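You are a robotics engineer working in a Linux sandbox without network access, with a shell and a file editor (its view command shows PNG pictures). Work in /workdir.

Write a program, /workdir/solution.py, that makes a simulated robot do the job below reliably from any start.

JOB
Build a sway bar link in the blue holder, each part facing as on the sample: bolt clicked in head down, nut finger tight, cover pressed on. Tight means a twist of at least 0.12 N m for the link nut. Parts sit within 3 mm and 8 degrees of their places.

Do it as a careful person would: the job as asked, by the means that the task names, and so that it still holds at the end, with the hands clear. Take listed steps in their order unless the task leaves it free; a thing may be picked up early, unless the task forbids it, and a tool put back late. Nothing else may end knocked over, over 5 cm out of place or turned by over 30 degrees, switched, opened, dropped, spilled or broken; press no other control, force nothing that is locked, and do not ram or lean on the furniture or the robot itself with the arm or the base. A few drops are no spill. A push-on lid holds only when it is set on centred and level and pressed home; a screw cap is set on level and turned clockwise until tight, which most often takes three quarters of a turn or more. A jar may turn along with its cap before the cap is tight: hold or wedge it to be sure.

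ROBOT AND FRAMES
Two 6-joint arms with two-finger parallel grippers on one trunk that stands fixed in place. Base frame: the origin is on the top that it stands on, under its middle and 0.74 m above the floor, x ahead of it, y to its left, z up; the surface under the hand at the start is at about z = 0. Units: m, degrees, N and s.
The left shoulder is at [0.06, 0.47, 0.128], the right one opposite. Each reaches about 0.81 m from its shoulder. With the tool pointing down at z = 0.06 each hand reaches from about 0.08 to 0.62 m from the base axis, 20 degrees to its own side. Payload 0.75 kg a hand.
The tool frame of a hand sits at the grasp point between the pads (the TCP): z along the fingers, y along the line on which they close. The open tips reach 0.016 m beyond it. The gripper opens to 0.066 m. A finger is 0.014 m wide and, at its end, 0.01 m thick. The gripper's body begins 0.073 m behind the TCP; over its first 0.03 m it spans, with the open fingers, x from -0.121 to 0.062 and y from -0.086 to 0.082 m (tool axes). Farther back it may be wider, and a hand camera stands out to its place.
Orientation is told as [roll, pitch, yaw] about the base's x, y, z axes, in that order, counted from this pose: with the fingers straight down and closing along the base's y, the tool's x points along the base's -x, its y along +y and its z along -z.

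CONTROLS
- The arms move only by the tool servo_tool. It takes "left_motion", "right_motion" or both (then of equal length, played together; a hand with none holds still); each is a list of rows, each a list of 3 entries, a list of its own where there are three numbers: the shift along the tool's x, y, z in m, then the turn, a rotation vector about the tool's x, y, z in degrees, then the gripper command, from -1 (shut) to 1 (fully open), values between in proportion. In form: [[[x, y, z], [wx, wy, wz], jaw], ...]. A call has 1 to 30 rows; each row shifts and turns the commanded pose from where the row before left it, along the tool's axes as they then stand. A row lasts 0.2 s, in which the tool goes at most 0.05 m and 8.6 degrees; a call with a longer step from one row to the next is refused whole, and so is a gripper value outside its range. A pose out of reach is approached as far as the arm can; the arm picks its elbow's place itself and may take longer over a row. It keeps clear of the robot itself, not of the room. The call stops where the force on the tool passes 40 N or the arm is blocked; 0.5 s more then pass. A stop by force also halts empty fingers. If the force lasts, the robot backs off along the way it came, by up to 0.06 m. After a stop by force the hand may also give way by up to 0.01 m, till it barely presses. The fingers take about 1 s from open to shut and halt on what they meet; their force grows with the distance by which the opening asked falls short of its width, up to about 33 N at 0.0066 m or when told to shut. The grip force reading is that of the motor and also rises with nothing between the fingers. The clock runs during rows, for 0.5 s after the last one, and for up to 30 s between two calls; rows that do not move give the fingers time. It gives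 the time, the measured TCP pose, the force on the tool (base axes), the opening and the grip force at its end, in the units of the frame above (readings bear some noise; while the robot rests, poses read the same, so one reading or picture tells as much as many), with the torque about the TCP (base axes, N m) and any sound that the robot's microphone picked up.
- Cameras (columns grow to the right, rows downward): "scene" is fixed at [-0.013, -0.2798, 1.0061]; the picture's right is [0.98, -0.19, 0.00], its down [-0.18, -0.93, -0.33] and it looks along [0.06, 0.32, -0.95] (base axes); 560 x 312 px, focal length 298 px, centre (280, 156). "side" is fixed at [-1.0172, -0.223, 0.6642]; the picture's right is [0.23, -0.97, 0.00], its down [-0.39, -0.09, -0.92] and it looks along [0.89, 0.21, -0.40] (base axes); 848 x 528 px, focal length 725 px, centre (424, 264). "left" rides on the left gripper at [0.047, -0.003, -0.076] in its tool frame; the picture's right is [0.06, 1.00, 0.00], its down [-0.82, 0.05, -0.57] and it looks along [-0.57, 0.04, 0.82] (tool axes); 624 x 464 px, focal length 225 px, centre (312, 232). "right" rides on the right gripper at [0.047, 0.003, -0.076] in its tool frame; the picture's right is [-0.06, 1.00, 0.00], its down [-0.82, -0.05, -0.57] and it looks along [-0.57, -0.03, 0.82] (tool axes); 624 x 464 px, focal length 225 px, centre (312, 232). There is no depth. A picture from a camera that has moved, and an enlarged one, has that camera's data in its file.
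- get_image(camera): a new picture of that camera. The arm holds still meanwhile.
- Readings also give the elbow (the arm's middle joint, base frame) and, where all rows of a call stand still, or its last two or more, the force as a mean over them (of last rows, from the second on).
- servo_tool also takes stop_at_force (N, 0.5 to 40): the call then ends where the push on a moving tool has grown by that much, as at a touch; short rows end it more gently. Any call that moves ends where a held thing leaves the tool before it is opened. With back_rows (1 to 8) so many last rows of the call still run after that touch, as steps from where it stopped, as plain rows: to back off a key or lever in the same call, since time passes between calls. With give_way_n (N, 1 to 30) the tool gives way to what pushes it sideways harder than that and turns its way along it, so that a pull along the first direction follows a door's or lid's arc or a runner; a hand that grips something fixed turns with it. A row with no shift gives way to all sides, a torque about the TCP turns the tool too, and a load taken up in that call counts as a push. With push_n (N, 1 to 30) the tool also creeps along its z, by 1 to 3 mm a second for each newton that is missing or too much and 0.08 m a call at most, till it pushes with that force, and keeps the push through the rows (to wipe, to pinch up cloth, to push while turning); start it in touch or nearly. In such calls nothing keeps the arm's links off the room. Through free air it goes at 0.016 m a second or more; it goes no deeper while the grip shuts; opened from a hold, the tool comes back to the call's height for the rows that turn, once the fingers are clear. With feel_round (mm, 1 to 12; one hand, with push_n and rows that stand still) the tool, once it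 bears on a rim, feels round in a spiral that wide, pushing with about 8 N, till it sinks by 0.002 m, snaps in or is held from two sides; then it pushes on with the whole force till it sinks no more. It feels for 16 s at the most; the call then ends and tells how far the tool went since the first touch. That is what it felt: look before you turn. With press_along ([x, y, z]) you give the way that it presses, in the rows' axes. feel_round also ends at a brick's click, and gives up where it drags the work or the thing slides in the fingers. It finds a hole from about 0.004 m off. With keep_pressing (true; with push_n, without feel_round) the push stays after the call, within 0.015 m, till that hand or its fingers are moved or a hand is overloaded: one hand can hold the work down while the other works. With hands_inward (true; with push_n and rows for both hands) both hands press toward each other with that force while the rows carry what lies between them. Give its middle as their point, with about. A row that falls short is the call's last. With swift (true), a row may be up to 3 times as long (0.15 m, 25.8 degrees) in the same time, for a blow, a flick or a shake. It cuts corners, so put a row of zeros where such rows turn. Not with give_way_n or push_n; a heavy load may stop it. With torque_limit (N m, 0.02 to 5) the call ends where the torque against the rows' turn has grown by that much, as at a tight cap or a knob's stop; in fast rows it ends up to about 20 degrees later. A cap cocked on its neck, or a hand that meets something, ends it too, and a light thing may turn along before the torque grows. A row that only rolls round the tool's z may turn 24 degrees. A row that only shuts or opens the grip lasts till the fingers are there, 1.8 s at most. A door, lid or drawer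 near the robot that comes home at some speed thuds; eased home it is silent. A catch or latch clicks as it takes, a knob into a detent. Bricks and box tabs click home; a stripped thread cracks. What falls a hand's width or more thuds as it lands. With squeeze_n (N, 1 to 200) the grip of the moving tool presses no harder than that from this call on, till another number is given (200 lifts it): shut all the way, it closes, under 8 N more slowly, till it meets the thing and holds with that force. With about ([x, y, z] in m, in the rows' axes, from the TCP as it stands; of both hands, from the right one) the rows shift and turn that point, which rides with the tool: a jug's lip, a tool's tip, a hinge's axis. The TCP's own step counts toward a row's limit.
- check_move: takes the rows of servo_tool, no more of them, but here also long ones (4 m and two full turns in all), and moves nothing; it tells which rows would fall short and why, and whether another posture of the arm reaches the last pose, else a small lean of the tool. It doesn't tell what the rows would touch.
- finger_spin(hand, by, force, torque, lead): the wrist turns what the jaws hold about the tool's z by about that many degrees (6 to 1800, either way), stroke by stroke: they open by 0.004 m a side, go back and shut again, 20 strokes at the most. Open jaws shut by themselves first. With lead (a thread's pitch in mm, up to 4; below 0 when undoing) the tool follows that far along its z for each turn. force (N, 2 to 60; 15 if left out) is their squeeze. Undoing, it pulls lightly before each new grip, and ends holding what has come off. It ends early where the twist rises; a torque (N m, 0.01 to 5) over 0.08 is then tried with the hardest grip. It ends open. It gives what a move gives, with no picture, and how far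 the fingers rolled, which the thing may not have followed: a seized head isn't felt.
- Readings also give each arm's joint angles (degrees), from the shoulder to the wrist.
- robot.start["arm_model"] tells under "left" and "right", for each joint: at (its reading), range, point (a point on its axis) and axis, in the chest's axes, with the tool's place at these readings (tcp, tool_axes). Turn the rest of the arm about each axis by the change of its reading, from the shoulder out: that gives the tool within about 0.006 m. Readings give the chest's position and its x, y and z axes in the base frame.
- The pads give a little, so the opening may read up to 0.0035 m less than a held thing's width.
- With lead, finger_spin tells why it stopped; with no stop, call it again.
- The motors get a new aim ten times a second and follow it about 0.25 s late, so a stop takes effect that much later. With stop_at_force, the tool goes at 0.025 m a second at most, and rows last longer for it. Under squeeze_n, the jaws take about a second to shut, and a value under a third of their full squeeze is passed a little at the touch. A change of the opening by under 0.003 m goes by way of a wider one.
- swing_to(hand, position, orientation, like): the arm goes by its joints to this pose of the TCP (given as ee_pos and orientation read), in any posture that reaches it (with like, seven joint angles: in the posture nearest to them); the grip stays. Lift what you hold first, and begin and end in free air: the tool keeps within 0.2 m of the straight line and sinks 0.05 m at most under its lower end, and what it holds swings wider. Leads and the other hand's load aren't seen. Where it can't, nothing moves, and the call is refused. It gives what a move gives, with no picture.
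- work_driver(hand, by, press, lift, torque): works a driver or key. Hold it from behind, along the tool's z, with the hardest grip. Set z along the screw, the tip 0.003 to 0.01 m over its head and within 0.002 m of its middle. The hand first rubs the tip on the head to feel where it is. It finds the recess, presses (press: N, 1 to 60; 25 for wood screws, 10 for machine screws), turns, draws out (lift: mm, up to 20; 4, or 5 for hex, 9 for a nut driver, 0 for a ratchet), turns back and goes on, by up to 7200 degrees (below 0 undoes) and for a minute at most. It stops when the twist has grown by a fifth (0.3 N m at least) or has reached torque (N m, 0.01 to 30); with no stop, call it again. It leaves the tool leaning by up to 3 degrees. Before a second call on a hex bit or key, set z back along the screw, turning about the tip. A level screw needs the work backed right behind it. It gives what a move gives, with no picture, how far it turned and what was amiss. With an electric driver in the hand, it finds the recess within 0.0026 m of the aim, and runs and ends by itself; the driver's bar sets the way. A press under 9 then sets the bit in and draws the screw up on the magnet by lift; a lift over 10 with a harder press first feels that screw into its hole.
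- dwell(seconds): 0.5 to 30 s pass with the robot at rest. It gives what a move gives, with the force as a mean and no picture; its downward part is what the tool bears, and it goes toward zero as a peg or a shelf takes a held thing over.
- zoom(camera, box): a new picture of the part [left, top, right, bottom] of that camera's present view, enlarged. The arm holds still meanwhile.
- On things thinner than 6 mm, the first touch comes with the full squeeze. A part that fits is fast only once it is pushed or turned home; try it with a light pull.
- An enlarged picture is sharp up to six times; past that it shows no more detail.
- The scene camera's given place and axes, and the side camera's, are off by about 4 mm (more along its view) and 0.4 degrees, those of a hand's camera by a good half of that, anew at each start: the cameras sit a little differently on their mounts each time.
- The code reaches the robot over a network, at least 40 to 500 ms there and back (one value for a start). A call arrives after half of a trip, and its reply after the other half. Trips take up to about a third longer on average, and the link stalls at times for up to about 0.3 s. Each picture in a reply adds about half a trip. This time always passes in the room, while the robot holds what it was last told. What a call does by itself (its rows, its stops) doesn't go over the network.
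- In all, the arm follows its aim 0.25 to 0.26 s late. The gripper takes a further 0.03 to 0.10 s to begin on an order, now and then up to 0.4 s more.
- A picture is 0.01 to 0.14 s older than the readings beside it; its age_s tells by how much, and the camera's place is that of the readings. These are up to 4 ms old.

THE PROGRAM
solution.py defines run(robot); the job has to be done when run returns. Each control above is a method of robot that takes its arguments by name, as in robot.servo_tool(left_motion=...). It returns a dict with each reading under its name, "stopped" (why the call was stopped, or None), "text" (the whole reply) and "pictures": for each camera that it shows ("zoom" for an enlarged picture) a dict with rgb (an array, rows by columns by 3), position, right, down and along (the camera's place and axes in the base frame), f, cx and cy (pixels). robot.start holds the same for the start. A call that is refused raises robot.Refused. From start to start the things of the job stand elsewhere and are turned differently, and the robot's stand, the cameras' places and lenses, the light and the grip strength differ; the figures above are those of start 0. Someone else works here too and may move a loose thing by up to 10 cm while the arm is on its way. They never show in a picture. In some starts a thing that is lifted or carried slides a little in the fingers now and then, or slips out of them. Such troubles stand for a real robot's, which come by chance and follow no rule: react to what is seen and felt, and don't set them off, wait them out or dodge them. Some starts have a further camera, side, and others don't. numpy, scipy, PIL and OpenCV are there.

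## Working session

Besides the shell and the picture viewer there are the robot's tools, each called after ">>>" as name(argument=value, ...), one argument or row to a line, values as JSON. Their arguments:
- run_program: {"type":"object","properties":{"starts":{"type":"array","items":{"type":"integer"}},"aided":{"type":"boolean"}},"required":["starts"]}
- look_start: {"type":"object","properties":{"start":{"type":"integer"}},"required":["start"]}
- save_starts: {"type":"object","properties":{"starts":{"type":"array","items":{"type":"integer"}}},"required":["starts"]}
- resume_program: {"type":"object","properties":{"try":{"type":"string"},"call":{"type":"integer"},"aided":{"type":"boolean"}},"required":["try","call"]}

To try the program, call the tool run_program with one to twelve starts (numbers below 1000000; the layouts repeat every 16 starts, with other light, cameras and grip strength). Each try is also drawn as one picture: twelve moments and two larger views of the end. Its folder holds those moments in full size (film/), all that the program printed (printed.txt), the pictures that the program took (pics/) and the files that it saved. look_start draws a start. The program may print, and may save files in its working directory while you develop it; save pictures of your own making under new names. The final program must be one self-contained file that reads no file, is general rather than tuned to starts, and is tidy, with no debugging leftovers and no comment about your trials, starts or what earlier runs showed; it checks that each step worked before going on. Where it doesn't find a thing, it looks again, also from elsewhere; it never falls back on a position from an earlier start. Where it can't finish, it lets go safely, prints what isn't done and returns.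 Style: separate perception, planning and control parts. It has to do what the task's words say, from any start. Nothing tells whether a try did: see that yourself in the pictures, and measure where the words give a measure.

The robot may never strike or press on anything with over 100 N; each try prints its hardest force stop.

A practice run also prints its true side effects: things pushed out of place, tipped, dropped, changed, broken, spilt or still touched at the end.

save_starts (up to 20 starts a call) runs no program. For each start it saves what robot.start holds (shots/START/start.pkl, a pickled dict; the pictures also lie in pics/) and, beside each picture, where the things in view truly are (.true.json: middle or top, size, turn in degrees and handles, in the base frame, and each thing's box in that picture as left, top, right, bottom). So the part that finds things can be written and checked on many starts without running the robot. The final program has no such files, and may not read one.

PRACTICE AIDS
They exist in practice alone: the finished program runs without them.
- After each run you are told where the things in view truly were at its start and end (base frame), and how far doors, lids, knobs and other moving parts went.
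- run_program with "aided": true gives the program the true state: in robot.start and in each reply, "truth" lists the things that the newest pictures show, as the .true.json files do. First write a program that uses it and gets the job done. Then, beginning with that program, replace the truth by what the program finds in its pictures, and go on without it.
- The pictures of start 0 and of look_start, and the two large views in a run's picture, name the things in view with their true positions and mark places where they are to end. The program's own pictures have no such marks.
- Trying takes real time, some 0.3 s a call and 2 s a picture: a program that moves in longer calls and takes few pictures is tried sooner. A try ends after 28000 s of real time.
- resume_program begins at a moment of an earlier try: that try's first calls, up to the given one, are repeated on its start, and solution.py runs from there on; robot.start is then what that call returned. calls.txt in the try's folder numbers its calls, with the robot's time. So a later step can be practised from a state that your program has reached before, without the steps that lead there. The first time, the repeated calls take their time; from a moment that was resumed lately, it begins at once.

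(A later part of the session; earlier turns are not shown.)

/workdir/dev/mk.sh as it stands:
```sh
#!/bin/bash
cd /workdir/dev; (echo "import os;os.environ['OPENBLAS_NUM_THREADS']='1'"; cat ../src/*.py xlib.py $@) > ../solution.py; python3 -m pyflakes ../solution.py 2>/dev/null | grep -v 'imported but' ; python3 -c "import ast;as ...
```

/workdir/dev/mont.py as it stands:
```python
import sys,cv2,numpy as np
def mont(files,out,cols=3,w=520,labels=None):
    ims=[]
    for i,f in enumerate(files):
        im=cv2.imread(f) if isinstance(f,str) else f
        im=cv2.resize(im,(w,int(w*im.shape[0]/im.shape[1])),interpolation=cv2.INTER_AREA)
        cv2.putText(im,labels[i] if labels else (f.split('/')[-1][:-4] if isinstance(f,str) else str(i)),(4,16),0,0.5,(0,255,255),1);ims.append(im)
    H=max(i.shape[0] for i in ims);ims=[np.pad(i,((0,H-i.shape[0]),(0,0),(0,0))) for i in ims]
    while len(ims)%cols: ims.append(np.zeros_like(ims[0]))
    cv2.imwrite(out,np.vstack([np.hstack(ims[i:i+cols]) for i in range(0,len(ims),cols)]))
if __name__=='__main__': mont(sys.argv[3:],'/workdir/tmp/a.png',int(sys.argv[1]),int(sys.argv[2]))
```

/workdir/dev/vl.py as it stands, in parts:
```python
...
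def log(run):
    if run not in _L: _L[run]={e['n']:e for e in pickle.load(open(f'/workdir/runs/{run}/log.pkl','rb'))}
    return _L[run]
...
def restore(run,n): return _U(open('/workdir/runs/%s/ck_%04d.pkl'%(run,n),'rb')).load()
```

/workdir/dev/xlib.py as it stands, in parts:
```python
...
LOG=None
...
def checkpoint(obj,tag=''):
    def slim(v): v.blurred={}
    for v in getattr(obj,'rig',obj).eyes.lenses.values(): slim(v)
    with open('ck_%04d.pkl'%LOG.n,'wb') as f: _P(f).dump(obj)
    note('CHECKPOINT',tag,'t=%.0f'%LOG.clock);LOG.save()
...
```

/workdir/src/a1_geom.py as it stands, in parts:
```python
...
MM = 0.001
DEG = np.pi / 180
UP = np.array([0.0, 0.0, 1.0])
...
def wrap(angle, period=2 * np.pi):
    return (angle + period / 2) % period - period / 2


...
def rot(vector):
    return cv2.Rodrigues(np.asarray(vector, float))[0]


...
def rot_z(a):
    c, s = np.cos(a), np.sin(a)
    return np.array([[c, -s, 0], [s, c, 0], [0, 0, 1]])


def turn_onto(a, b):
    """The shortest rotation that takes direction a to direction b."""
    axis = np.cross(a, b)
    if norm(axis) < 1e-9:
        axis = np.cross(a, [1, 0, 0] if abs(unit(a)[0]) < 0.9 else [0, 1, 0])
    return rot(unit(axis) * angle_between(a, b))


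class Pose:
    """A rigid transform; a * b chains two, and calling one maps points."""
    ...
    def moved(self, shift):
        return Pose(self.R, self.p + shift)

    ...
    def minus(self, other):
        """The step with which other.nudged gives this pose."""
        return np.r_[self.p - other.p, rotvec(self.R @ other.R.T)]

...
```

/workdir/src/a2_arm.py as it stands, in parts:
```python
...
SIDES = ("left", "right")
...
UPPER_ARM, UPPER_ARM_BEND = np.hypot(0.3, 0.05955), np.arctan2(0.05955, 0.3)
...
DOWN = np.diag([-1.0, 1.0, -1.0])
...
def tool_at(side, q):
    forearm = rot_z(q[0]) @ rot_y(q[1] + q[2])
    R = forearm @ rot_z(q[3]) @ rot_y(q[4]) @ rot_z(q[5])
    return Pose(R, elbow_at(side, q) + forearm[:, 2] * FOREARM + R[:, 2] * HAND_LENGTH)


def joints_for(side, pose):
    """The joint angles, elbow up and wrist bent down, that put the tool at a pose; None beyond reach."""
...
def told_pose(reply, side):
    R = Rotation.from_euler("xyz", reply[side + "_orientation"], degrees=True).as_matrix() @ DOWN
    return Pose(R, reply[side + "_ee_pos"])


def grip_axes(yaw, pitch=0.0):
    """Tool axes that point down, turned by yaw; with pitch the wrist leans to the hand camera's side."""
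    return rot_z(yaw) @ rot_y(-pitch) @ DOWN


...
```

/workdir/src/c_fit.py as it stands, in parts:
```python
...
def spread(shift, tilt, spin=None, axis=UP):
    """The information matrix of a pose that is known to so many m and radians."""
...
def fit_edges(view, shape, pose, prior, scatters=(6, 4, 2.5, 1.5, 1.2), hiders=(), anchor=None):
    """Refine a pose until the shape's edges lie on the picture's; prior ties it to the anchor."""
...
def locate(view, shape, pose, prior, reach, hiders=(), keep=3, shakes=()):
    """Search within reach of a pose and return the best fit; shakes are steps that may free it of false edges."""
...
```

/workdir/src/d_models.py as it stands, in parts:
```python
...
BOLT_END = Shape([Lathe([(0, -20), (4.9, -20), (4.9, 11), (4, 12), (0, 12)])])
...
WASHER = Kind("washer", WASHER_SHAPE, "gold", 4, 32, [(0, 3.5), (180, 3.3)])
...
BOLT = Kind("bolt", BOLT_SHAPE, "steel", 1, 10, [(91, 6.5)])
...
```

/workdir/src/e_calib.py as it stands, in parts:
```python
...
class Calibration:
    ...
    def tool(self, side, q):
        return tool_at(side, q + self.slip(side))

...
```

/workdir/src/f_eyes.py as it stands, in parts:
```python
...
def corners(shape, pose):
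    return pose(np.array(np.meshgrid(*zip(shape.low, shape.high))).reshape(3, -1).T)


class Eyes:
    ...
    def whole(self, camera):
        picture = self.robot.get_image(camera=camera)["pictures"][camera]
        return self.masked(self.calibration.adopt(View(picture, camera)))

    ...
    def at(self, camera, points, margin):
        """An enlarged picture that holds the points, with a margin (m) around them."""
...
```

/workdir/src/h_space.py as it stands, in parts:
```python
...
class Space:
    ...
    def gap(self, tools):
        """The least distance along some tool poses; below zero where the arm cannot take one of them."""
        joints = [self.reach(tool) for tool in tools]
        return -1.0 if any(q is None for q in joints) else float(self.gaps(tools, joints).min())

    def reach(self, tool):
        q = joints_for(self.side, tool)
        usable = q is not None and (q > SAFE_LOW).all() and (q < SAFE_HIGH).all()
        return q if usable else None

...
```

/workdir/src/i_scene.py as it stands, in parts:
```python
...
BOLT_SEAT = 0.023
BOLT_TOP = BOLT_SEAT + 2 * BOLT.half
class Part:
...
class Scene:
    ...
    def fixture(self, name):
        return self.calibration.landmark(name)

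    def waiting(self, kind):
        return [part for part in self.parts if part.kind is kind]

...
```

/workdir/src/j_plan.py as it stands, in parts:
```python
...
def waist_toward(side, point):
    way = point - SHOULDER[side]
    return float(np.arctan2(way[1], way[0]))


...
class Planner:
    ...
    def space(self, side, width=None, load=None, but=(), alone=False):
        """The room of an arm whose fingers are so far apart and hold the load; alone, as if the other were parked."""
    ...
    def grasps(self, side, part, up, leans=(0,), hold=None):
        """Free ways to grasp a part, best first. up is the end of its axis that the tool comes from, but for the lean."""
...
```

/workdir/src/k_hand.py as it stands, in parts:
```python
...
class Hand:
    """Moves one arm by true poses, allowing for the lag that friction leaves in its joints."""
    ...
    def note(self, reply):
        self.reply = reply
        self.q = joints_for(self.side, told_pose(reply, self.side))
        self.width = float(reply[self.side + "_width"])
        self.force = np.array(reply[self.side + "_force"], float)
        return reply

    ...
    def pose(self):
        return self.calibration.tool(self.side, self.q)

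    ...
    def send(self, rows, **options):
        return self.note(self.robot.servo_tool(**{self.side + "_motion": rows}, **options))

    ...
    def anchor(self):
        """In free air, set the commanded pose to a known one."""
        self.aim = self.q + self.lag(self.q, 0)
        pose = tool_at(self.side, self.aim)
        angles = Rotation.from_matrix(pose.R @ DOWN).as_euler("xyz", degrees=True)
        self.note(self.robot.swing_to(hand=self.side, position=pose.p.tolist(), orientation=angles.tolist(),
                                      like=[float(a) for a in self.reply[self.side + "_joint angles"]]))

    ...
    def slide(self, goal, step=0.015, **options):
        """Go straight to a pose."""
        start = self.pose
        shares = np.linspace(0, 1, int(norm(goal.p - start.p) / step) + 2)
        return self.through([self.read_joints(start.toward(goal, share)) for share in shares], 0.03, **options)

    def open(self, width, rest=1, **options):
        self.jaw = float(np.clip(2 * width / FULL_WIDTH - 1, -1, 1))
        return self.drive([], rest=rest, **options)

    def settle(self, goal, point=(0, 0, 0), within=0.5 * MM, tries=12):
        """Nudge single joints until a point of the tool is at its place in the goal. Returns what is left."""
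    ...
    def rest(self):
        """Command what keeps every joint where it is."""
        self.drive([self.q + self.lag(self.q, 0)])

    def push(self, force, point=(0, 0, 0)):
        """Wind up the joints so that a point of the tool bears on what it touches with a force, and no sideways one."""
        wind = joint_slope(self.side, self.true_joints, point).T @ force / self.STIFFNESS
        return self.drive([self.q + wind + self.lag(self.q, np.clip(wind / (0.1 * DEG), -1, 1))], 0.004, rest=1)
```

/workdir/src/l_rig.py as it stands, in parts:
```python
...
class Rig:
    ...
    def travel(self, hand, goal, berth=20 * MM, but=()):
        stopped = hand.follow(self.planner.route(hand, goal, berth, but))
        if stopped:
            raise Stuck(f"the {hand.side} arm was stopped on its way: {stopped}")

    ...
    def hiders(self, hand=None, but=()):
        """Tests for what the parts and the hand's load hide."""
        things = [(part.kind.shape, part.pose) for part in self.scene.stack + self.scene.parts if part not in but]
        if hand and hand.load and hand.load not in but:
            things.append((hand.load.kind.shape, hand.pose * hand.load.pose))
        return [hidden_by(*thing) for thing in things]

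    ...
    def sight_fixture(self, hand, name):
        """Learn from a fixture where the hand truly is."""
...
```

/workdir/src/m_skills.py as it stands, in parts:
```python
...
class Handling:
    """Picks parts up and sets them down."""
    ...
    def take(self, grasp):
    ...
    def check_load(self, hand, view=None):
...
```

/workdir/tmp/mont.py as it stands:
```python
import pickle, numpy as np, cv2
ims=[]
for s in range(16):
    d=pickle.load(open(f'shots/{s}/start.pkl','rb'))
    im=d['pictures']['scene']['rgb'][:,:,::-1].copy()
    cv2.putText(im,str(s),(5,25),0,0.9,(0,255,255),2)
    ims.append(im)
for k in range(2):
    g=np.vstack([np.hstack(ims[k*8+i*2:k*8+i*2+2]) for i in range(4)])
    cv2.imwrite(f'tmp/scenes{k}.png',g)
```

View /workdir/tmp/a.png

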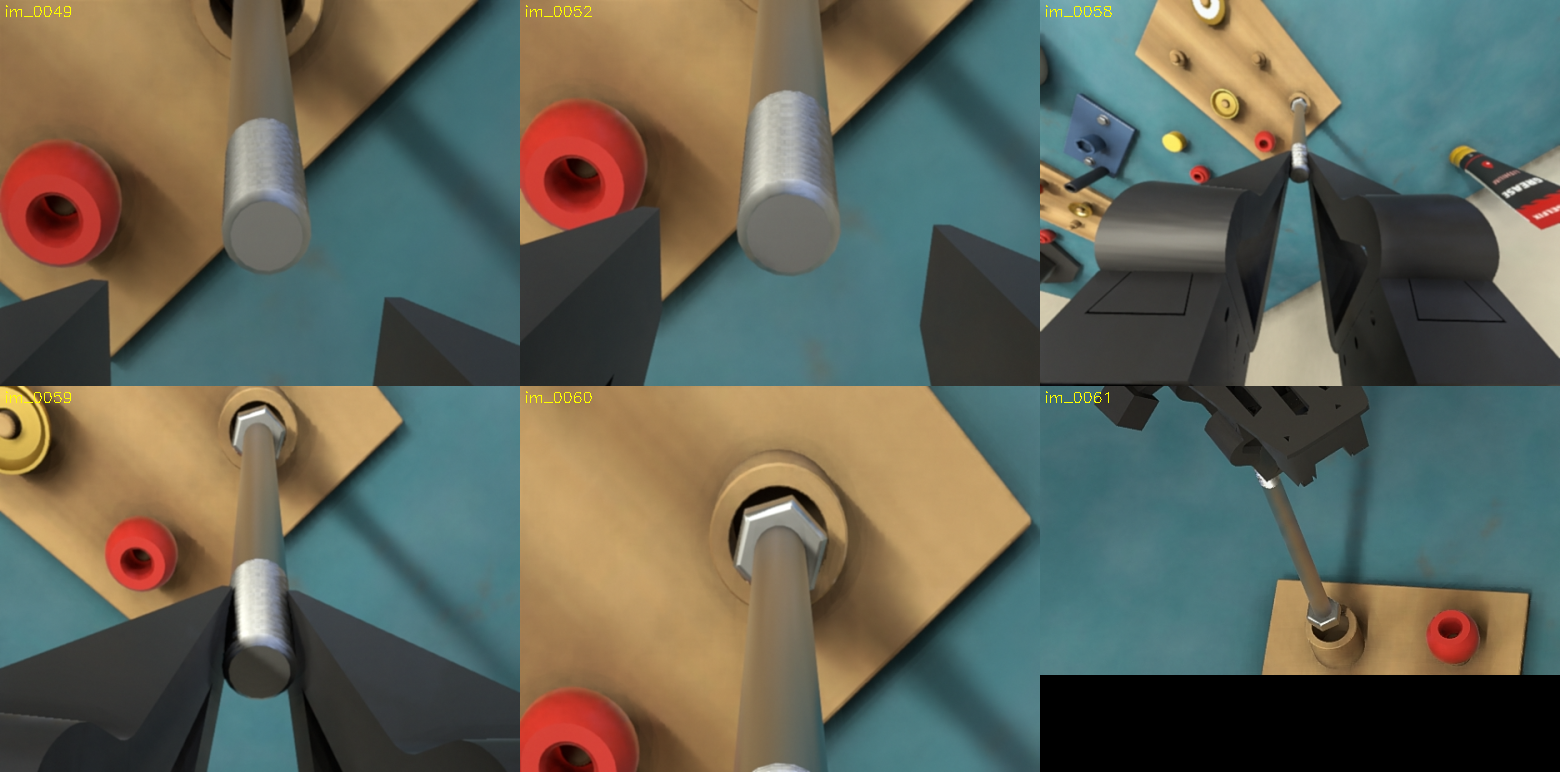

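```bash
cd /workdir/dev; cat > x8.py <<'EOF'
def fit_bolt(rig,h):
    load=h.load;pose=h.pose*load.pose
    v=rig.eyes.at(h.side,corners(BOLT.shape,pose),6*MM)
    prior=spread(2*MM,2*DEG,20*DEG,pose.axis)
    f=max((locate(v,BOLT.shape,pose*Pose(rot_z(a*DEG)),prior,3*MM,keep=1) for a in (0,20,40)),key=lambda f:f.score)
    v=rig.eyes.at(h.side,f.pose([(0,0,-0.079)]),16*MM)
    prior=prior+f.information
    a=f.pose.axis;P=np.eye(6);P[3:,3:]-=np.outer(a,a);prior=P@prior@P+spread(1,10,20*DEG,a)
    gs=[fit_edges(v,BOLT.shape,f.pose*Pose(rot_z(a*DEG)),prior) for a in (0,-20,20)];g=max(gs,key=lambda f:f.score)
    new=h.pose.inv*g.pose
    note('bolt',round(f.score,2),[round(x.score,2) for x in gs],'head',new([0,0,-.082])*1000,'tip',new([0,0,.082])*1000,'spin',wrap(new.yaw,60*DEG)/DEG)
    load.pose=new
def st(h,tag):
    head=h.pose*h.load.pose if h.load else h.pose
    note(tag,'head',(head([0,0,-.082])-HP.p)*1000,'F',h.force,'w %.1f'%(h.width*1000),h.reply['stopped'],'|',h.reply['text'][:0],[l for l in h.reply['text'].split('\n') if 'sound' in l.lower() or 'click' in l.lower() or 'hear' in l.lower()])
def main(robot):
    global HP
    rig=restore('012_start29',61);sc=rig.scene;H=Handling(rig);h=rig.hands['left']
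    fit_bolt(rig,h)
    def goal(k,up): return sc.fixture('holder')*Pose(rot_z((30+60*k)*DEG),(0,0,BOLT_SEAT+BOLT.half+up))*h.load.pose.inv
    sp=rig.planner.space('left',h.width,None)
    opts=[(sp.gap([goal(k,0),goal(k,.025)]),k) for k in range(6)];note(opts,[sp.reach(goal(k,0)) for k in range(6)])
    k=min((k for g,k in opts if g>0.015),key=lambda k:abs(sp.reach(goal(k,0))[5]))
    rig.travel(h,goal(k,0.025),12*MM)
    rig.sight_fixture(h,'holder');fit_bolt(rig,h);HP=sc.fixture('holder')
    pt=h.load.pose([0,0,-.082])
    h.slide(goal(k,0.010));h.settle(goal(k,0.010),pt,0.5*MM)
    rig.sight_fixture(h,'holder');fit_bolt(rig,h);HP=sc.fixture('holder');pt=h.load.pose([0,0,-.082])
    h.settle(goal(k,0.0085),pt,0.3*MM);st(h,'above');note(h.reply['text'])
    checkpoint(rig,'above')
    for F in (2,2,4,4,6,8,10,12,15,18,22,26):
        h.push(-F*UP,pt);st(h,'push %d'%F)
        if F in(4,12,26): rig.eyes.at('scene',[HP.p+0.03*UP],0.02)
    note(h.reply['text'])
    checkpoint(rig,'pushed')
    for F in (0,3,6): h.push(F*UP,pt);st(h,'pull %d'%F)
    h.rest();h.open(0.03,rest=3);st(h,'open');h.load=None
    rig.eyes.at('left',[HP.p+0.03*UP,HP.p+0.19*UP],0.02)
    h.slide(h.pose.moved(0.03*UP))
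    rig.eyes.at('left',[HP.p+0.03*UP,HP.p+0.19*UP],0.02)
    checkpoint(rig,'bolt in')
EOF
./mk.sh x8.py
```

```text
(no output)
```

>>> resume_program(
  try="012_start29",
  call=61,
)

```text
start 29: the program ran to its end; ended at 220 s after 52 calls; force stops 0; side effects: none; picture: runs/013_start29/film.png
truly, at the start (base frame, m): dished washer middle [0.233, 0.13, 0.023], turned -92.0 degrees; red bushing middle [0.256, 0.005, 0.01], turned -126.0 degrees; red bushing middle [0.072, -0.188, 0.029], turned -95.0 degrees; dished washer middle [0.196, -0.263, 0.018], turned -95.0 degrees; black spacer middle [0.14, -0.095, 0.036], turned 139.0 degrees; dished washer middle [0.137, -0.193, 0.023], turned -95.0 degrees; red bushing middle [0.092, -0.344, 0.01], turned -20.0 degrees; red bushing middle [0.298, 0.128, 0.029], turned -92.0 degrees; dished washer middle [0.17, 0.197, 0.018], turned -92.0 degrees; long link bolt middle [0.3, 0.193, 0.091], turned -92.0 degrees; link nut middle [0.067, -0.253, 0.023], turned -95.0 degrees; yellow nut cover middle [0.203, 0.028, 0.009], turned 169.0 degrees; sample link middle [0.34, -0.14, 0.094], turned -90.0 degrees; sample sign middle [0.34, -0.265, 0.023], turned -90.0 degrees; washer fluid jug middle [0.54, -0.52, 0.135], turned -82.0 degrees; bolt board middle [0.234, 0.165, 0.017], turned -92.0 degrees
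truly, at the end (base frame, m): dished washer middle [0.233, 0.129, 0.023], turned -92.0 degrees; red bushing middle [0.256, 0.005, 0.01], turned -126.0 degrees; red bushing middle [0.072, -0.188, 0.029], turned -95.0 degrees; dished washer middle [0.196, -0.263, 0.018], turned -95.0 degrees; black spacer middle [0.14, -0.095, 0.036], turned 139.0 degrees; dished washer middle [0.137, -0.193, 0.023], turned -95.0 degrees; red bushing middle [0.092, -0.344, 0.01], turned -20.0 degrees; red bushing middle [0.298, 0.127, 0.029], turned -92.0 degrees; dished washer middle [0.171, 0.197, 0.018], turned -92.0 degrees; long link bolt middle [0.12, -0.051, 0.105], turned 146.0 degrees; link nut middle [0.067, -0.253, 0.023], turned -95.0 degrees; yellow nut cover middle [0.203, 0.028, 0.009], turned 169.0 degrees; nut board middle [0.134, -0.228, 0.013], turned -95.0 degrees; sample link middle [0.34, -0.14, 0.094], turned -90.0 degrees; washer fluid jug middle [0.54, -0.52, 0.135], turned -82.0 degrees; bolt board middle [0.234, 0.164, 0.017], turned -92.0 degrees
```

```bash
cd /workdir; cat runs/013_start29/notes.txt; ls runs/013_start29
```

```text
[63] bolt 0.59 [0.57, 0.54, 0.5] head [ -0.15  -0.59 163.45] tip [ 2.41 -0.18 -0.53] spin -23.122198952347848
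[63] [(0.017232994225619212, 0), (0.01730731597174242, 1), (0.01607775382381476, 2), (0.014778883808595746, 3), (0.014705081195145887, 4), (0.015929715053309014, 5)] [array([-1.45,  0.62,  0.79, -0.01,  1.72, -2.62]), array([-1.46,  0.62,  0.8 ,  0.01,  1.72,  2.61]), array([-1.47,  0.64,  0.75,  0.02,  1.75,  1.56]), array([-1.46,  0.68,  0.69,  0.01,  1.79,  0.51]), array([-1.45,  0.68,  0.69, -0.01,  1.79, -0.53]), array([-1.44,  0.65,  0.74, -0.02,  1.76, -1.57])]
[65] fixture left holder doubt 0.8 score 0.45 True 2.515966413019767 [-0.32  0.72  0.61  0.08 -2.01  0.03]
[67] bolt 0.65 [0.65, 0.58, 0.59] head [  0.59   1.09 164.94] tip [1.79 0.82 0.94] spin -18.747326945440232
[74] settled 6 [0.39 0.11 0.26] [0.15 0.19 0.19]
[75] fixture left holder doubt 0.7 score 0.47 True 1.8537748382350374 [ 0.02 -0.15  0.52  0.17 -1.84 -0.01]
[77] bolt 0.67 [0.5, 0.47, 0.45] head [  1.2    1.14 163.2 ] tip [ 2.22  0.35 -0.8 ] spin -23.498952930481117
[89] settled 11 [0.46 0.79 2.56] [-0.22  0.49  0.13]
[89] above head [-0.46 -0.79 28.94] F [ -2.9  26.3 -10.3] w 8.3 None |  []
[89] clock: 183.3
left_ee_pos: [0.1171, -0.0508, 0.1917]
left_orientation: [-0.5, 0.7, -172.6]
left_force: [-2.9, 26.3, -10.3]
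left_wrist_torque: [-0.31, -0.08, 0.03]
left_width: 0.0083
left_gripper_force: 33.0
left_joint angles: [84.0, 38.4, 0.0, 39.0, -0.8, 103.1, -88.8]
left_elbow: [0.0845, 0.24, 0.3255]
right_ee_pos: [0.269, -0.4777, 0.2779]
right_orientation: [-2.8, 0.4, 0.7]
right_force: [1.5, -0.4, -0.4]
right_wrist_torque: [0.05, -0.01, 0.01]
right_width: 0.0661
right_gripper_force: 0.1
right_joint angles: [0.6, -27.2, 0.0, 106.6, -2.9, 101.1, -0.7]
right_elbow: [-0.0232, -0.4726, 0.4248]
left joints allow a turn about the tool's z of: [80.0, -260.0]
chest position: [-0.0001, -0.0001, 0.128]
chest axes: [[1.0, 0.0, 0.0], [0.0, 1.0, 0.0], [0.0, 0.0, 1.0]]
[89] CHECKPOINT above t=183
[90] push 2 head [-1.59  0.44 22.34] F [-1.2 21.4 -7.3] w 8.3 None |  []
[91] push 2 head [-2.03  0.82 21.15] F [  2.3 -17.5  18.7] w 8.3 None |  ['heard: snap']
[92] push 4 head [-2.17  1.11 21.15] F [  2.7 -17.3  21.8] w 8.3 None |  []
[94] push 4 head [-2.13  0.93 21.15] F [  2.6 -15.2  20.6] w 8.3 None |  []
[96] push 6 head [-2.06  0.46 21.04] F [0.3 7.8 8.7] w 8.3 None |  []
[97] push 8 head [-2.02  0.18 21.04] F [  1.3 -18.8  25.2] w 8.3 None |  []
[98] push 10 head [-2.02  0.18 21.04] F [-0.5  2.8 15.8] w 8.3 None |  []
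[99] push 12 head [-2.02  0.18 21.04] F [-2.6 19.2  9.2] w 8.3 None |  []
[101] push 15 head [-2.91  0.36 21.02] F [-1.9 21.2 10. ] w 8.3 None |  []
[102] push 18 head [-2.91  0.36 20.72] F [-0.3 15.  14.8] w 8.3 None |  []
[103] push 22 head [-4.08  1.83 20.52] F [ 0.7  0.8 27. ] w 8.4 None |  []
[104] push 26 head [-4.34  2.26 16.73] F [  1.8 -10.7  32.6] w 8.6 None |  []
[105] clock: 203.7
left_ee_pos: [0.1156, -0.0506, 0.1795]
left_orientation: [-1.6, 0.0, -172.4]
left_force: [1.8, -10.7, 32.6]
left_wrist_torque: [-0.25, -0.09, -0.07]
left_width: 0.0086
left_gripper_force: 33.1
left_joint angles: [83.9, 38.7, 0.0, 40.8, 0.0, 102.1, -88.5]
left_elbow: [0.0846, 0.2362, 0.3266]
right_ee_pos: [0.2687, -0.4777, 0.2782]
right_orientation: [-2.8, 0.3, 0.7]
right_force: [0.9, -1.0, 0.3]
right_wrist_torque: [-0.01, 0.01, 0.03]
right_width: 0.0661
right_gripper_force: 0.1
right_joint angles: [0.6, -27.3, 0.0, 106.6, -2.9, 101.1, -0.7]
right_elbow: [-0.0236, -0.473, 0.4222]
left joints allow a turn about the tool's z of: [80.0, -260.0]
chest position: [-0.0001, -0.0001, 0.128]
chest axes: [[1.0, 0.0, 0.0001], [0.0, 1.0, -0.0001], [-0.0001, 0.0001, 1.0]]
[105] CHECKPOINT pushed t=204
[106] pull 0 head [-4.29  3.29 16.35] F [ -2.8  24.2 -14.6] w 8.9 None |  []
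[107] pull 3 head [-3.78  0.1  20.02] F [-0.3 -0.3 -8.3] w 8.7 None |  ['heard: pop']
[108] pull 6 head [-2.9  -2.02 26.3 ] F [ 0.7 -4.3 -5. ] w 8.7 None |  []
[110] open head [-3.72 -0.93 20.5 ] F [-0.9 10.7 -4.8] w 30.5 None |  []
[113] CHECKPOINT bolt in t=219
calls.txt
ck_0089.pkl
ck_0105.pkl
ck_0113.pkl
film
film.png
im_0062.png
im_0063.png
im_0065.png
im_0066.png
im_0067.png
im_0075.png
im_0076.png
im_0077.png
im_0093.png
im_0095.png
im_0100.png
im_0105.png
im_0111.png
im_0113.png
log.pkl
notes.txt
pics
printed.txt
solution.py
```

```bash
cd /workdir/dev; cat > g21.py <<'EOF'
from vl import *
run='013_start29';L=log(run);rig=restore(run,89);h=rig.hands['left'];pt=h.load.pose([0,0,-.082]);HP=rig.scene.fixture('holder')
for n,e in L.items():
    r=e['r']
    if 'left_ee_pos' in r:
        q=joints_for('left',told_pose(r,'left'));T=rig.calibration.tool('left',q)
        print(n,(T(pt)-HP.p)*1000,q/DEG,np.array(r['left_force']),[l for l in r['text'].split('\n') if 'heard' in l],len(e['args'].get('left_motion',[])))
EOF
OPENBLAS_NUM_THREADS=1 python3 g21.py; cd ../runs/013_start29;  python3 ../../dev/mont.py 4 400 im_0063.png im_0067.png im_0075.png im_0077.png im_0093.png im_0100.png im_0111.png im_0113.png
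```

```text
64 [ 0.96 -3.38 46.14] [-83.82  39.89  32.94   0.63 107.1   88.17] [ -2.9  25.9 -11.7] [] 19
68 [-0.61  1.56 30.71] [-83.76  37.94  39.51   0.35 103.19  84.31] [  2.7 -31.4   7. ] [] 3
69 [-0.24 -0.36 37.62] [-83.72  37.84  38.34   0.31 103.86  84.26] [  2.5 -20.2   3.5] [] 1
70 [ 1.95 -0.07 34.14] [-83.74  38.08  38.59   0.7  103.6   84.23] [-0.5 -2.2  4.4] [] 1
71 [ 0.68  2.26 30.73] [-83.74  38.02  39.37   0.54 103.37  84.28] [  3.5 -27.    4.7] [] 1
72 [ 0.86 -1.96 32.73] [-83.7   37.58  39.75   0.43 102.51  84.3 ] [  3.6 -26.8   5.3] [] 1
73 [-0.48 -1.54 33.12] [-83.76  37.62  39.61   0.32 102.7   84.21] [ 0.5 -9.  -3.3] [] 1
74 [ 0.24 -0.01 34.42] [-83.73  37.44  39.67   0.41 102.93  84.26] [-0.4  1.1 -8.6] [] 1
78 [ 0.63 -2.08 27.93] [-83.76  39.07  38.03   0.5  103.51  88.75] [ -2.8  26.6 -10.9] [] 1
79 [-0.49 -1.63 27.62] [-83.81  39.06  38.1    0.39 103.55  88.78] [  3.7 -30.5   6.8] [] 1
80 [-0.97 -0.28 28.92] [-83.85  37.88  39.96   0.4  102.56  88.74] [  3.1 -23.9   5.2] [] 1
81 [-0.94  1.09 30.52] [-83.83  37.98  39.47   0.4  103.16  88.76] [ 0.7 -3.3 -6.9] [] 1
82 [-0.31 -2.45 33.13] [-83.88  37.89  39.13   0.52 102.9   88.74] [  2.8 -31.    7.1] [] 1
83 [ 1.13  0.45 28.35] [-83.95  38.4   39.16   0.91 103.16  88.74] [-2.1 25.3 -9.5] [] 1
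84 [-0.26  1.85 29.24] [-83.95  38.1   39.51   0.7  103.2   88.8 ] [  3.4 -26.7   4.7] [] 1
85 [ 0.53 -1.31 29.95] [-83.98  37.95  39.65   0.81 102.62  88.8 ] [  2.1 -19.8   2.5] [] 1
86 [-0.11 -1.62 30.34] [-83.98  37.83  39.78   0.71 102.5   88.77] [  2.1 -14.2  -0.4] [] 1
87 [ 0.57 -1.29 30.85] [-83.97  37.78  39.78   0.82 102.56  88.8 ] [  1.9 -15.2   0.4] [] 1
88 [-0.63  2.67 32.74] [-83.98  37.83  39.31   0.7  103.57  88.78] [-0.3  4.3 -8.3] [] 1
89 [-0.46 -0.79 28.94] [-84.01  38.36  39.11   0.71 103.05  88.75] [ -2.9  26.3 -10.3] [] 1
90 [-1.59  0.44 22.34] [-84.03  38.99  39.26   0.59 102.96  88.78] [-1.2 21.4 -7.3] [] 4
91 [-2.03  0.82 21.15] [-84.07  38.98  39.52   0.58 102.81  88.64] [  2.3 -17.5  18.7] ['heard: snap'] 3
92 [-2.17  1.11 21.15] [-84.08  39.11  39.29   0.58 103.01  88.63] [  2.7 -17.3  21.8] [] 3
94 [-2.13  0.93 21.15] [-84.08  38.94  39.6    0.58 102.78  88.63] [  2.6 -15.2  20.6] [] 2
96 [-2.06  0.46 21.04] [-84.09  38.63  40.18   0.58 102.31  88.63] [0.3 7.8 8.7] [] 2
97 [-2.02  0.18 21.04] [-84.09  38.49  40.41   0.59 102.11  88.63] [  1.3 -18.8  25.2] [] 3
98 [-2.02  0.18 21.04] [-84.09  38.49  40.41   0.59 102.11  88.63] [-0.5  2.8 15.8] [] 2
99 [-2.02  0.18 21.04] [-84.09  38.49  40.41   0.59 102.11  88.63] [-2.6 19.2  9.2] [] 2
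101 [-2.91  0.36 21.02] [-83.97  38.62  40.19   0.28 102.3   88.58] [-1.9 21.2 10. ] [] 3
102 [-2.91  0.36 20.72] [-83.97  38.59  40.29   0.28 102.22  88.58] [-0.3 15.  14.8] [] 3
103 [-4.08  1.83 20.52] [-83.94  38.68  40.17   0.07 102.55  88.57] [ 0.7  0.8 27. ] [] 3
104 [-4.34  2.26 16.73] [-83.89  38.71  40.87  -0.04 102.02  88.5 ] [  1.8 -10.7  32.6] [] 3
106 [-4.29  3.29 16.35] [-83.86  39.25  39.98  -0.05 102.77  88.53] [ -2.8  24.2 -14.6] [] 13
107 [-3.78  0.1  20.02] [-83.85  39.32  39.13  -0.04 102.95  88.44] [-0.3 -0.3 -8.3] ['heard: pop'] 6
108 [-2.9  -2.02 26.3 ] [-83.87  38.73  38.95   0.09 102.92  88.45] [ 0.7 -4.3 -5. ] [] 4
109 [-3.4  -1.28 21.01] [-83.91  38.73  39.99   0.08 102.18  88.51] [  1.5 -22.3   6.1] [] 1
110 [-3.72 -0.93 20.5 ] [-83.87  38.78  40.    -0.03 102.22  88.53] [-0.9 10.7 -4.8] [] 3
112 [-3.51 -2.29 50.51] [-83.86  42.98  26.31  -0.02 111.51  88.43] [ -3.   24.3 -10.2] [] 6
```

View /workdir/tmp/a.png

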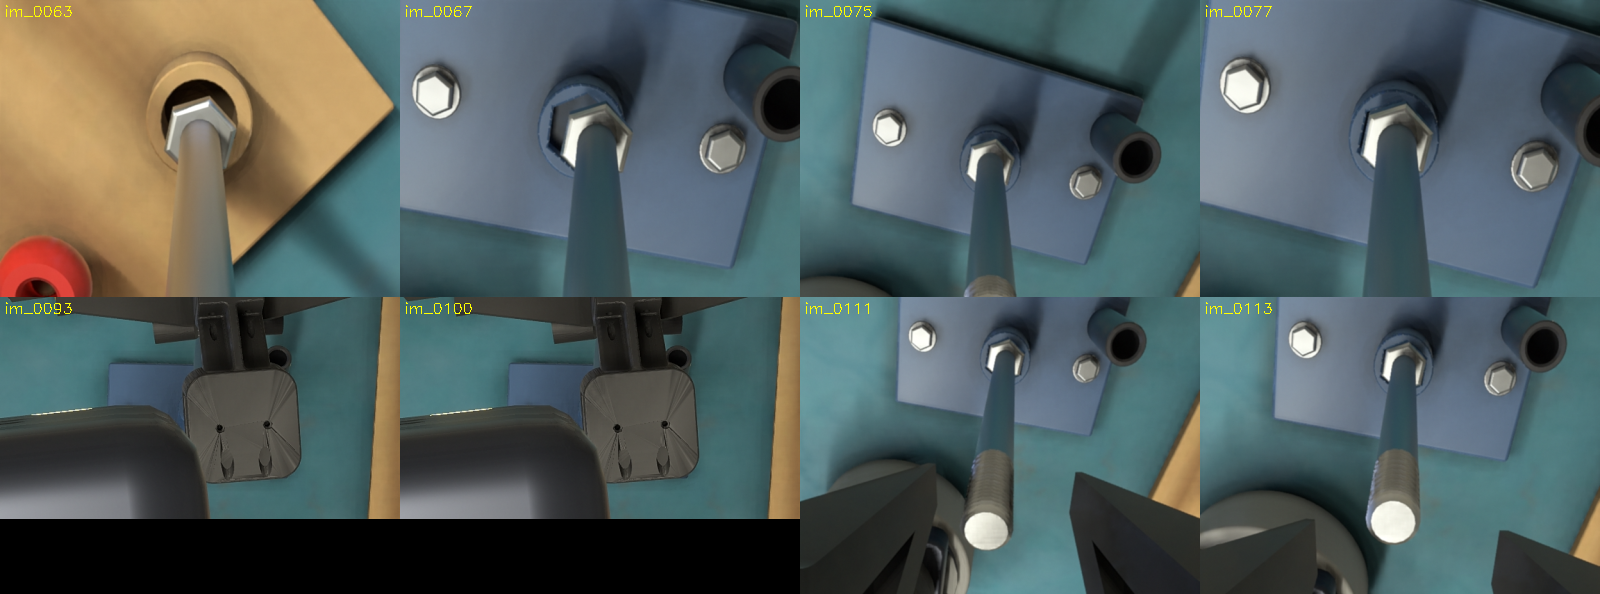

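```bash
cd /workdir/dev; cat > g22.py <<'EOF'
from vl import *
rows=[]
def collect(run,ck):
    L=log(run);rig=restore(*ck) if ck else None
    aim={s:(tool_at(s,rig.hands[s].aim) if rig else None) for s in SIDES}
    for n,e in L.items():
        r=e['r'];a=e['args']
        if e['fn']=='swing_to':
            aim[a['hand']]=Pose(Rotation.from_euler('xyz',a['orientation'],degrees=True).as_matrix()@DOWN,a['position'])
        if e['fn']=='servo_tool':
            for s in SIDES:
                if s+'_motion' in a and aim[s] is not None:
                    for m in a[s+'_motion']: aim[s]=aim[s]*Pose(rot(np.array(m[1])*DEG),m[0])
                    q=joints_for(s,told_pose(r,s));qa=joints_for(s,aim[s])
                    T=tool_at(s,q);J=np.transpose([tool_at(s,q+d).minus(T)/1e-6 for d in np.eye(6)*1e-6])
                    w=np.r_[r[s+'_force'],r[s+'_wrist_torque']]
                    rows.append((q,qa-q,J.T@w,run,n))
collect('011_start29',None);collect('011_start32',None);collect('012_start29',('011_start29',47));collect('013_start29',('012_start29',61))
Q,D,Tq=(np.array([r[k] for r in rows]) for k in range(3));print(len(Q))
for j in range(6):
    q=Q;X=np.c_[Tq[:,j],np.ones(len(Q))]
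    if j in(1,2,4): X=np.c_[X,np.sin(q[:,1]+q[:,2]),np.sin(q[:,1]+q[:,2]+q[:,4]),np.cos(q[:,1]+q[:,2]+q[:,4])*np.cos(q[:,5])]
    if j==1: X=np.c_[X,np.sin(q[:,1]+UPPER_ARM_BEND)]
    c=np.linalg.lstsq(X,D[:,j],rcond=None)[0];res=D[:,j]-X@c
    print(j,'K',1/c[0],c[1:]/DEG,'sd',D[:,j].std()/DEG,'res',res.std()/DEG, 'tq sd',Tq[:,j].std())
for r in rows[-45:]: print(r[4],r[1]/DEG,-r[2]/Hand.STIFFNESS/DEG)
EOF
OPENBLAS_NUM_THREADS=1 python3 g22.py
```

```text
78
0 K 835.4993774917704 [0.02] sd 0.2953153535506842 res 0.2945623247189375 tq sd 0.30733376878833696
1 K -249.74196809191122 [-10.61   9.69  -1.64  -0.58  -0.46] sd 1.4217415051631304 res 1.023389963701788 tq sd 4.167503363650811
2 K -814.9163338219058 [-0.19 -0.08  0.1   0.02] sd 0.7299803442838646 res 0.6643231209708009 tq sd 4.241479076891131
3 K -384.48171098398944 [-0.01] sd 0.24748769268418563 res 0.24576517450905785 tq sd 0.19560041390149593
4 K -3889.585675018281 [ 0.38 -0.34 -0.67  0.07] sd 0.3963245305859288 res 0.3840033653085476 tq sd 2.885208515123768
5 K -23.07475035661792 [0.05] sd 0.3963825541858683 res 0.38339512172446655 tq sd 0.040528583826313164
50 [ 0.34 -0.31  0.35 -0.11 -0.37  0.2 ] [ 0.2   0.43  0.38  0.61 -0.52  0.06]
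51 [-0.07 -0.93 -0.61  0.06  0.2  -0.14] [-0.46 -0.3  -0.74 -0.57 -1.6  -0.22]
53 [ 0.23 -0.25  0.81 -0.17 -0.79  0.  ] [ 0.52  0.37  0.33  0.55 -0.38  0.17]
54 [ 0.02 -2.28  0.64  0.19 -0.53  0.04] [-0.29 -0.11  0.81  0.06  4.07  0.11]
55 [ 0.03  0.11 -0.54 -0.    0.3   0.03] [-0.49 -0.15 -0.9  -1.27 -2.86 -0.33]
56 [ 0.03 -0.31 -0.14 -0.   -0.08  0.04] [ 0.34  0.06 -0.45  0.77 -2.1  -0.11]
57 [ 0.   -2.18 -0.93 -0.    0.16  0.04] [ 0.39 -0.6  -0.39  0.57  1.23  0.12]
64 [-0.1  -0.46 -0.62  0.1   0.28  0.63] [-0.07 -0.81 -1.5  -0.46 -7.61  0.29]
68 [ 0.3  -2.73 -0.7  -0.16  0.18 -0.31] [ 0.6   0.27  1.5   0.46  9.22 -0.17]
69 [-0.03 -2.63 -0.58  0.34 -0.06  0.08] [-0.15  0.02  0.84  0.37  5.85 -0.06]
70 [ 0.04  0.08 -0.82 -0.02  0.34  0.06] [0.49 0.44 0.37 1.13 0.48 0.1 ]
71 [ 0.03 -2.66 -1.36 -0.18  0.6  -0.03] [-0.35  0.1   1.22 -1.09  8.09  0.16]
72 [-0.02 -2.66 -0.96 -0.06  0.53  0.01] [-0.36  0.14  1.23 -0.08  7.88 -0.12]
73 [ 0.08 -2.9  -0.43  0.11  0.49  0.11] [ 0.32 -0.44  0.14  0.01  3.28  0.12]
74 [-0.01 -2.8  -0.64  0.24  0.36 -0.03] [ 0.23 -0.88 -0.59  0.91  0.15 -0.15]
78 [ 0.05 -1.3   1.06 -0.09 -0.77  0.41] [-0.24 -0.81 -1.61 -0.36 -7.75  0.46]
79 [ 0.07 -3.85  1.29 -0.1  -0.74 -0.01] [-0.19  0.37  1.54 -0.95  9.55 -0.1 ]
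80 [ 0.06 -2.82 -0.42  0.22  0.14  0.07] [-0.32  0.21  1.16 -0.02  7.14 -0.01]
81 [-0.   -3.19 -0.08  0.39 -0.19  0.  ] [-0.22 -0.76 -0.31  0.27  1.57 -0.05]
82 [ 0.07 -2.97 -0.23  0.34 -0.02  0.05] [0.41 0.29 1.49 0.75 9.18 0.1 ]
83 [ 0.09 -0.33 -0.61  0.03  0.37  0.02] [-0.43 -0.66 -1.49 -0.31 -7.35 -0.31]
84 [ 0.02 -2.72 -0.92 -0.1   0.31 -0.03] [-0.31  0.12  1.22 -0.86  8.01 -0.01]
85 [ 0.05 -2.76 -0.71 -0.12  0.24  0.03] [ 0.15 -0.06  0.78  0.77  5.67 -0.36]
86 [ 0.03 -2.71 -0.71 -0.09  0.68  0.05] [-0.39 -0.17  0.55 -0.96  4.96  0.08]
87 [ 0.01 -2.73 -0.57  0.07  0.63 -0.01] [-0.08 -0.13  0.6   0.12  5.05 -0.26]
88 [ 0.03 -2.79 -0.1  -0.08 -0.28  0.05] [-0.15 -0.8  -0.67 -0.67 -0.8   0.14]
89 [ 0.04 -0.39 -0.38  0.18 -0.06  0.05] [-0.03 -0.73 -1.58 -0.09 -7.66  0.19]
90 [ 0.05 -0.41 -0.05 -0.05  0.16 -0.01] [-0.74 -0.45 -1.15 -0.64 -5.77 -0.15]
91 [ 0.06  0.24 -0.17 -0.14  0.18  0.17] [-0.25  1.87  1.94 -0.75  5.03 -0.17]
92 [ 0.03  0.32  0.47 -0.25 -0.24  0.04] [-0.5   2.23  2.17 -0.73  5.04 -0.35]
94 [ 0.02  0.62 -0.07 -0.26  0.19  0.03] [-0.59  2.13  2.03 -0.45  4.48 -0.35]
96 [ 0.02  0.99 -0.19 -0.33  0.36  0.03] [-0.76  1.2   0.5  -2.6  -1.61 -0.05]
97 [ 0.02  1.03  0.3  -0.39  0.08  0.03] [ 0.42  2.59  2.48 -1.29  5.39  0.35]
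98 [ 0.02  1.13  0.68 -0.45 -0.14  0.03] [ 0.12  1.86  1.1  -1.55 -0.7   0.09]
99 [ 0.02  1.36  0.83 -0.52 -0.19  0.03] [ 0.37  1.38  0.11 -0.73 -5.27  0.05]
101 [-0.1   1.57  1.27 -0.3  -0.42  0.08] [-0.24  1.5   0.11 -2.61 -5.83 -0.05]
102 [ 0.02  2.06  1.16 -0.52 -0.2   0.04] [-0.82  1.98  0.69 -2.1  -3.85 -0.36]
103 [-0.01  2.4   1.67 -0.4  -0.63  0.05] [-0.54  3.08  1.97 -2.35 -0.3   0.04]
104 [-0.03  2.9   1.14 -0.4   0.11  0.11] [-0.36  3.63  2.84 -0.95  3.47 -0.38]
106 [-0.   -1.88  0.31  0.01 -0.65  0.  ] [ 0.09 -1.17 -1.69 -0.46 -5.83  0.24]
107 [ 0.01 -3.08 -0.46  0.06  0.06  0.11] [ 0.28 -0.86 -0.5   1.06  0.76 -0.24]
108 [ 0.03 -2.77 -1.36  0.03  0.33  0.01] [-0.11 -0.65 -0.24  0.4   1.22 -0.23]
109 [ 0.06 -1.33 -1.62  0.01  0.83 -0.03] [0.61 0.36 1.17 0.26 6.4  0.06]
110 [ 0.02 -1.39 -1.62  0.11  0.79 -0.05] [-0.25 -0.36 -0.67 -0.89 -2.9   0.34]
112 [ 0.01 -0.08 -0.95  0.01  0.43  0.15] [ 0.24 -0.65 -1.23  0.18 -7.13  0.11]
```

```bash
cd /workdir/dev; cat > x9.py <<'EOF'
def heard(h): return [l for l in h.reply['text'].split('\n') if not re.match(r'(left|right|chest|clock)',l)]
import re
def st(h,tag,pt=(0,0,0)):
    note(tag,(h.pose(pt)-HP.p)*1000,'F',h.force,'w %.1f'%(h.width*1000),'t %.1f'%LOG.clock,h.reply['stopped'],heard(h))
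def see_tip(rig,h,tip):
    pose=Pose(None,tip-0.012*UP);v=rig.eyes.at(h.side,corners(BOLT_END,pose),5*MM)
    f=locate(v,BOLT_END,pose,spread((3*MM,3*MM,1*MM),1*DEG,20*DEG),4*MM,rig.hiders(h),keep=2)
    new=f.pose([0,0,0.012]);note('tip',round(f.score,2),f.count,(new-HP.p)*1000,f.pose.axis/DEG);return new
def main(robot):
    global HP
    rig=restore('013_start29',89);sc=rig.scene;H=Handling(rig);h=rig.hands['left'];HP=sc.fixture('holder');pt=h.load.pose([0,0,-.082])
    h.slide(h.pose.moved([0.003,0.001,0.006]));st(h,'offset',pt)
    Z=[[0,0,0],[0,0,0],-1]
    h.send([Z]*5,push_n=8,feel_round=4);st(h,'felt',pt)
    h.send([Z]*3);st(h,'zero',pt)
    h.jaw=0;h.send([[[0,0,0],[0,0,0],0.0]]*3);st(h,'open',pt)
    h.send([[[0,0,-0.01],[0,0,0],0.0]]*3);st(h,'up30',pt);h.load=None
    h.anchor();st(h,'anchored',pt)
    sc.stack.append(Part(BOLT,Pose(None,HP.p+(BOLT_SEAT+BOLT.half)*UP),1*MM));tip=see_tip(rig,h,HP.p+BOLT_TOP*UP)
    checkpoint(rig,'bolt in')
    w=[p for p in sc.waiting(WASHER) if p.peg==('bolt board',1)][0];g=rig.planner.grasps('left',w,UP)[0];note(g.cost,g.gap,g.tool.p,g.tool.yaw/DEG)
    H.take(g);H.check_load(h);checkpoint(rig,'washer held')
    yaw=waist_toward('left',tip)
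    def goal(up,off=0):
        R=grip_axes(yaw);R=turn_onto(R@h.load.pose.axis,UP)@R
        return Pose(R,tip+up*UP+off*R[:,0]-R@h.load.pose.p)
    rig.travel(h,goal(0.016,0.02),12*MM);H.check_load(h);tip=see_tip(rig,h,tip)
    pt=h.load.pose.p
    h.slide(goal(0.008));h.settle(goal(0.008),pt,0.4*MM);st(h,'above',pt);H.check_load(h);checkpoint(rig,'above')
    for k in range(4): h.push(-1.5*UP,pt);st(h,'push',pt)
    H.check_load(h)
    if h.pose(pt)[2]<tip[2]-0.004:
        h.slide(goal(-0.06));st(h,'down',pt);H.check_load(h)
        h.open(0.045,rest=3);st(h,'open',pt);h.load=None;rig.eyes.whole('left')
        h.slide(goal2:=h.pose.moved(0.09*UP));rig.eyes.at('left',[HP.p+0.03*UP,tip],0.02)
    checkpoint(rig,'end')
EOF
./mk.sh x9.py
```

```text
(no output)
```

>>> resume_program(
  try="013_start29",
  call=89,
)

```text
start 29: the program ran to its end; ended at 260 s after 39 calls; force stops 0; side effects: none; picture: runs/014_start29/film.png
truly, at the start (base frame, m): dished washer middle [0.233, 0.13, 0.023], turned -92.0 degrees; red bushing middle [0.256, 0.005, 0.01], turned -126.0 degrees; red bushing middle [0.072, -0.188, 0.029], turned -95.0 degrees; dished washer middle [0.196, -0.263, 0.018], turned -95.0 degrees; black spacer middle [0.14, -0.095, 0.036], turned 139.0 degrees; dished washer middle [0.137, -0.193, 0.023], turned -95.0 degrees; red bushing middle [0.092, -0.344, 0.01], turned -20.0 degrees; red bushing middle [0.298, 0.128, 0.029], turned -92.0 degrees; dished washer middle [0.17, 0.197, 0.018], turned -92.0 degrees; long link bolt middle [0.3, 0.193, 0.091], turned -92.0 degrees; link nut middle [0.067, -0.253, 0.023], turned -95.0 degrees; yellow nut cover middle [0.203, 0.028, 0.009], turned 169.0 degrees; sample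 link middle [0.34, -0.14, 0.094], turned -90.0 degrees; sample sign middle [0.34, -0.265, 0.023], turned -90.0 degrees; washer fluid jug middle [0.54, -0.52, 0.135], turned -82.0 degrees; bolt board middle [0.234, 0.165, 0.017], turned -92.0 degrees
truly, at the end (base frame, m): dished washer middle [0.117, -0.047, 0.031], turned -124.0 degrees; red bushing middle [0.256, 0.005, 0.01], turned -126.0 degrees; red bushing middle [0.072, -0.188, 0.029], turned -95.0 degrees; dished washer middle [0.196, -0.263, 0.018], turned -95.0 degrees; black spacer middle [0.14, -0.095, 0.036], turned 139.0 degrees; dished washer middle [0.137, -0.193, 0.023], turned -95.0 degrees; red bushing middle [0.092, -0.344, 0.01], turned -20.0 degrees; red bushing middle [0.298, 0.126, 0.029], turned -92.0 degrees; dished washer middle [0.171, 0.196, 0.018], turned -92.0 degrees; long link bolt middle [0.232, -0.082, 0.007], turned -127.0 degrees; link nut middle [0.067, -0.253, 0.023], turned -95.0 degrees; yellow nut cover middle [0.203, 0.028, 0.009], turned 169.0 degrees; nut board middle [0.134, -0.228, 0.013], turned -95.0 degrees; sample link middle [0.34, -0.14, 0.094], turned -90.0 degrees; washer fluid jug middle [0.54, -0.52, 0.135], turned -82.0 degrees; bolt board middle [0.235, 0.164, 0.017], turned -92.0 degrees
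```

```bash
cd /workdir; cat runs/014_start29/notes.txt; ls runs/014_start29 | grep im_ | tr '\n' ' '
```

```text
[90] offset [ 2.97 -1.17 33.64] F [ -3.7  25.3 -10.3] w 8.3 t 183.1 None []
[91] felt [ 8.53 -8.66 25.  ] F [-0.2 24.3  5.6] w 8.6 t 200.8 None ['the left tool went since the first touch: [0.0044, -0.0029, -0.0019]']
[92] zero [ 8.12 -8.87 25.  ] F [-1.2 22.1  6.7] w 8.6 t 202.3 None []
[93] open [ 8.13 -8.86 25.3 ] F [-0.6 12.2 -5.5] w 33.4 t 205.1 None []
[94] up30 [ 2.51 -6.09 38.86] F [-2.8 25.9 -9.5] w 33.4 t 206.7 None []
[95] anchored [ 2.61 -5.48 41.06] F [-2.4 17.9 -8.7] w 33.4 t 207.8 None []
[96] tip 0.08 201 [  2.05   2.74 185.35] [ 0.39 -0.29 57.29]
[96] CHECKPOINT bolt in t=208
[96] 0.40006512808952166 0.0072250000000000005 [0.23 0.13 0.03] 130.0
[98] refit washer 0.71 [-0.18 -0.96  4.34 -0.03  0.23 -0.  ] [232.11 130.33  26.84]
[100] settled 1 [ 0.78 -0.41 -0.43] [ 0.18 -0.2  -0.02]
[101] refit washer 0.68 [-0.05 -0.42 -0.85 -0.04 -0.04  0.  ] [232.06 129.91  25.99]
[103] settled 1 [ 0.44 -0.25  0.21] [ 0.04 -0.2  -0.01]
[104] gripped 32.2 33.1 [ 0.49 -0.75 -0.81]
[105] lifted 32.2 [ 1.2 -1.7 -8.8]
[106] load 0.63 [ 0.39 -0.17 -0.2  -0.3   0.08 -0.  ] [ 1.92  0.02 10.28] [ -0.05  -0.28 -57.3 ]
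[106] CHECKPOINT washer held t=226
[108] load 0.64 [-0.06 -0.01  0.16  0.24 -0.16  0.  ] [ 1.86  0.01 10.45] [  0.11  -0.04 -57.3 ]
[109] tip 0.52 55 [ -1.85   4.04 184.16] [ 0.11 -0.19 57.3 ]
[116] settled 6 [-0.04  0.38  0.92] [-0.02  0.01  0.15]
[116] above [ -1.81   3.66 191.25] F [  0.9 -12.7  -1.1] w 32.2 t 241.3 None []
[117] load 0.62 [ 0.06  0.01 -0.1  -0.    0.14 -0.  ] [ 1.92  0.02 10.35] [ -0.03  -0.05 -57.3 ]
[117] CHECKPOINT above t=241
[118] push [ -2.34   3.55 186.76] F [ 0.  -3.9  6.6] w 32.2 t 245.0 None []
[119] push [ -2.36   3.22 179.7 ] F [-1.4 15.  -3.4] w 32.2 t 246.6 None []
[120] push [ -2.17   2.9  171.94] F [-3.3 26.1 -8.2] w 32.2 t 248.1 None []
[121] push [ -2.1    2.27 164.28] F [-2.8 26.  -9.1] w 32.2 t 249.6 None []
[122] load 0.61 [-0.05 -0.01  0.1  -0.09 -0.08  0.  ] [ 1.86  0.01 10.45] [  0.04  -0.13 -57.3 ]
[123] down [ -2.61   3.48 122.05] F [  3.6 -25.6   2.6] w 32.2 t 252.8 None []
[124] load 0.62 [ 0.02  0.01 -0.05 -0.02  0.08  0.  ] [ 1.89  0.02 10.4 ] [ -0.04  -0.16 -57.3 ]
[125] open [ -2.62   3.84 122.95] F [  1.  -14.6  -1.7] w 45.5 t 255.4 None []
[128] CHECKPOINT end t=259
im_0096.png im_0098.png im_0101.png im_0106.png im_0108.png im_0109.png im_0117.png im_0122.png im_0124.png im_0126.png im_0128.png 
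```

```bash
cd /workdir/runs/014_start29;  python3 ../../dev/mont.py 4 400 im_0096.png im_0098.png im_0101.png im_0106.png im_0109.png im_0117.png im_0124.png im_0128.png
```

```text
(no output)
```

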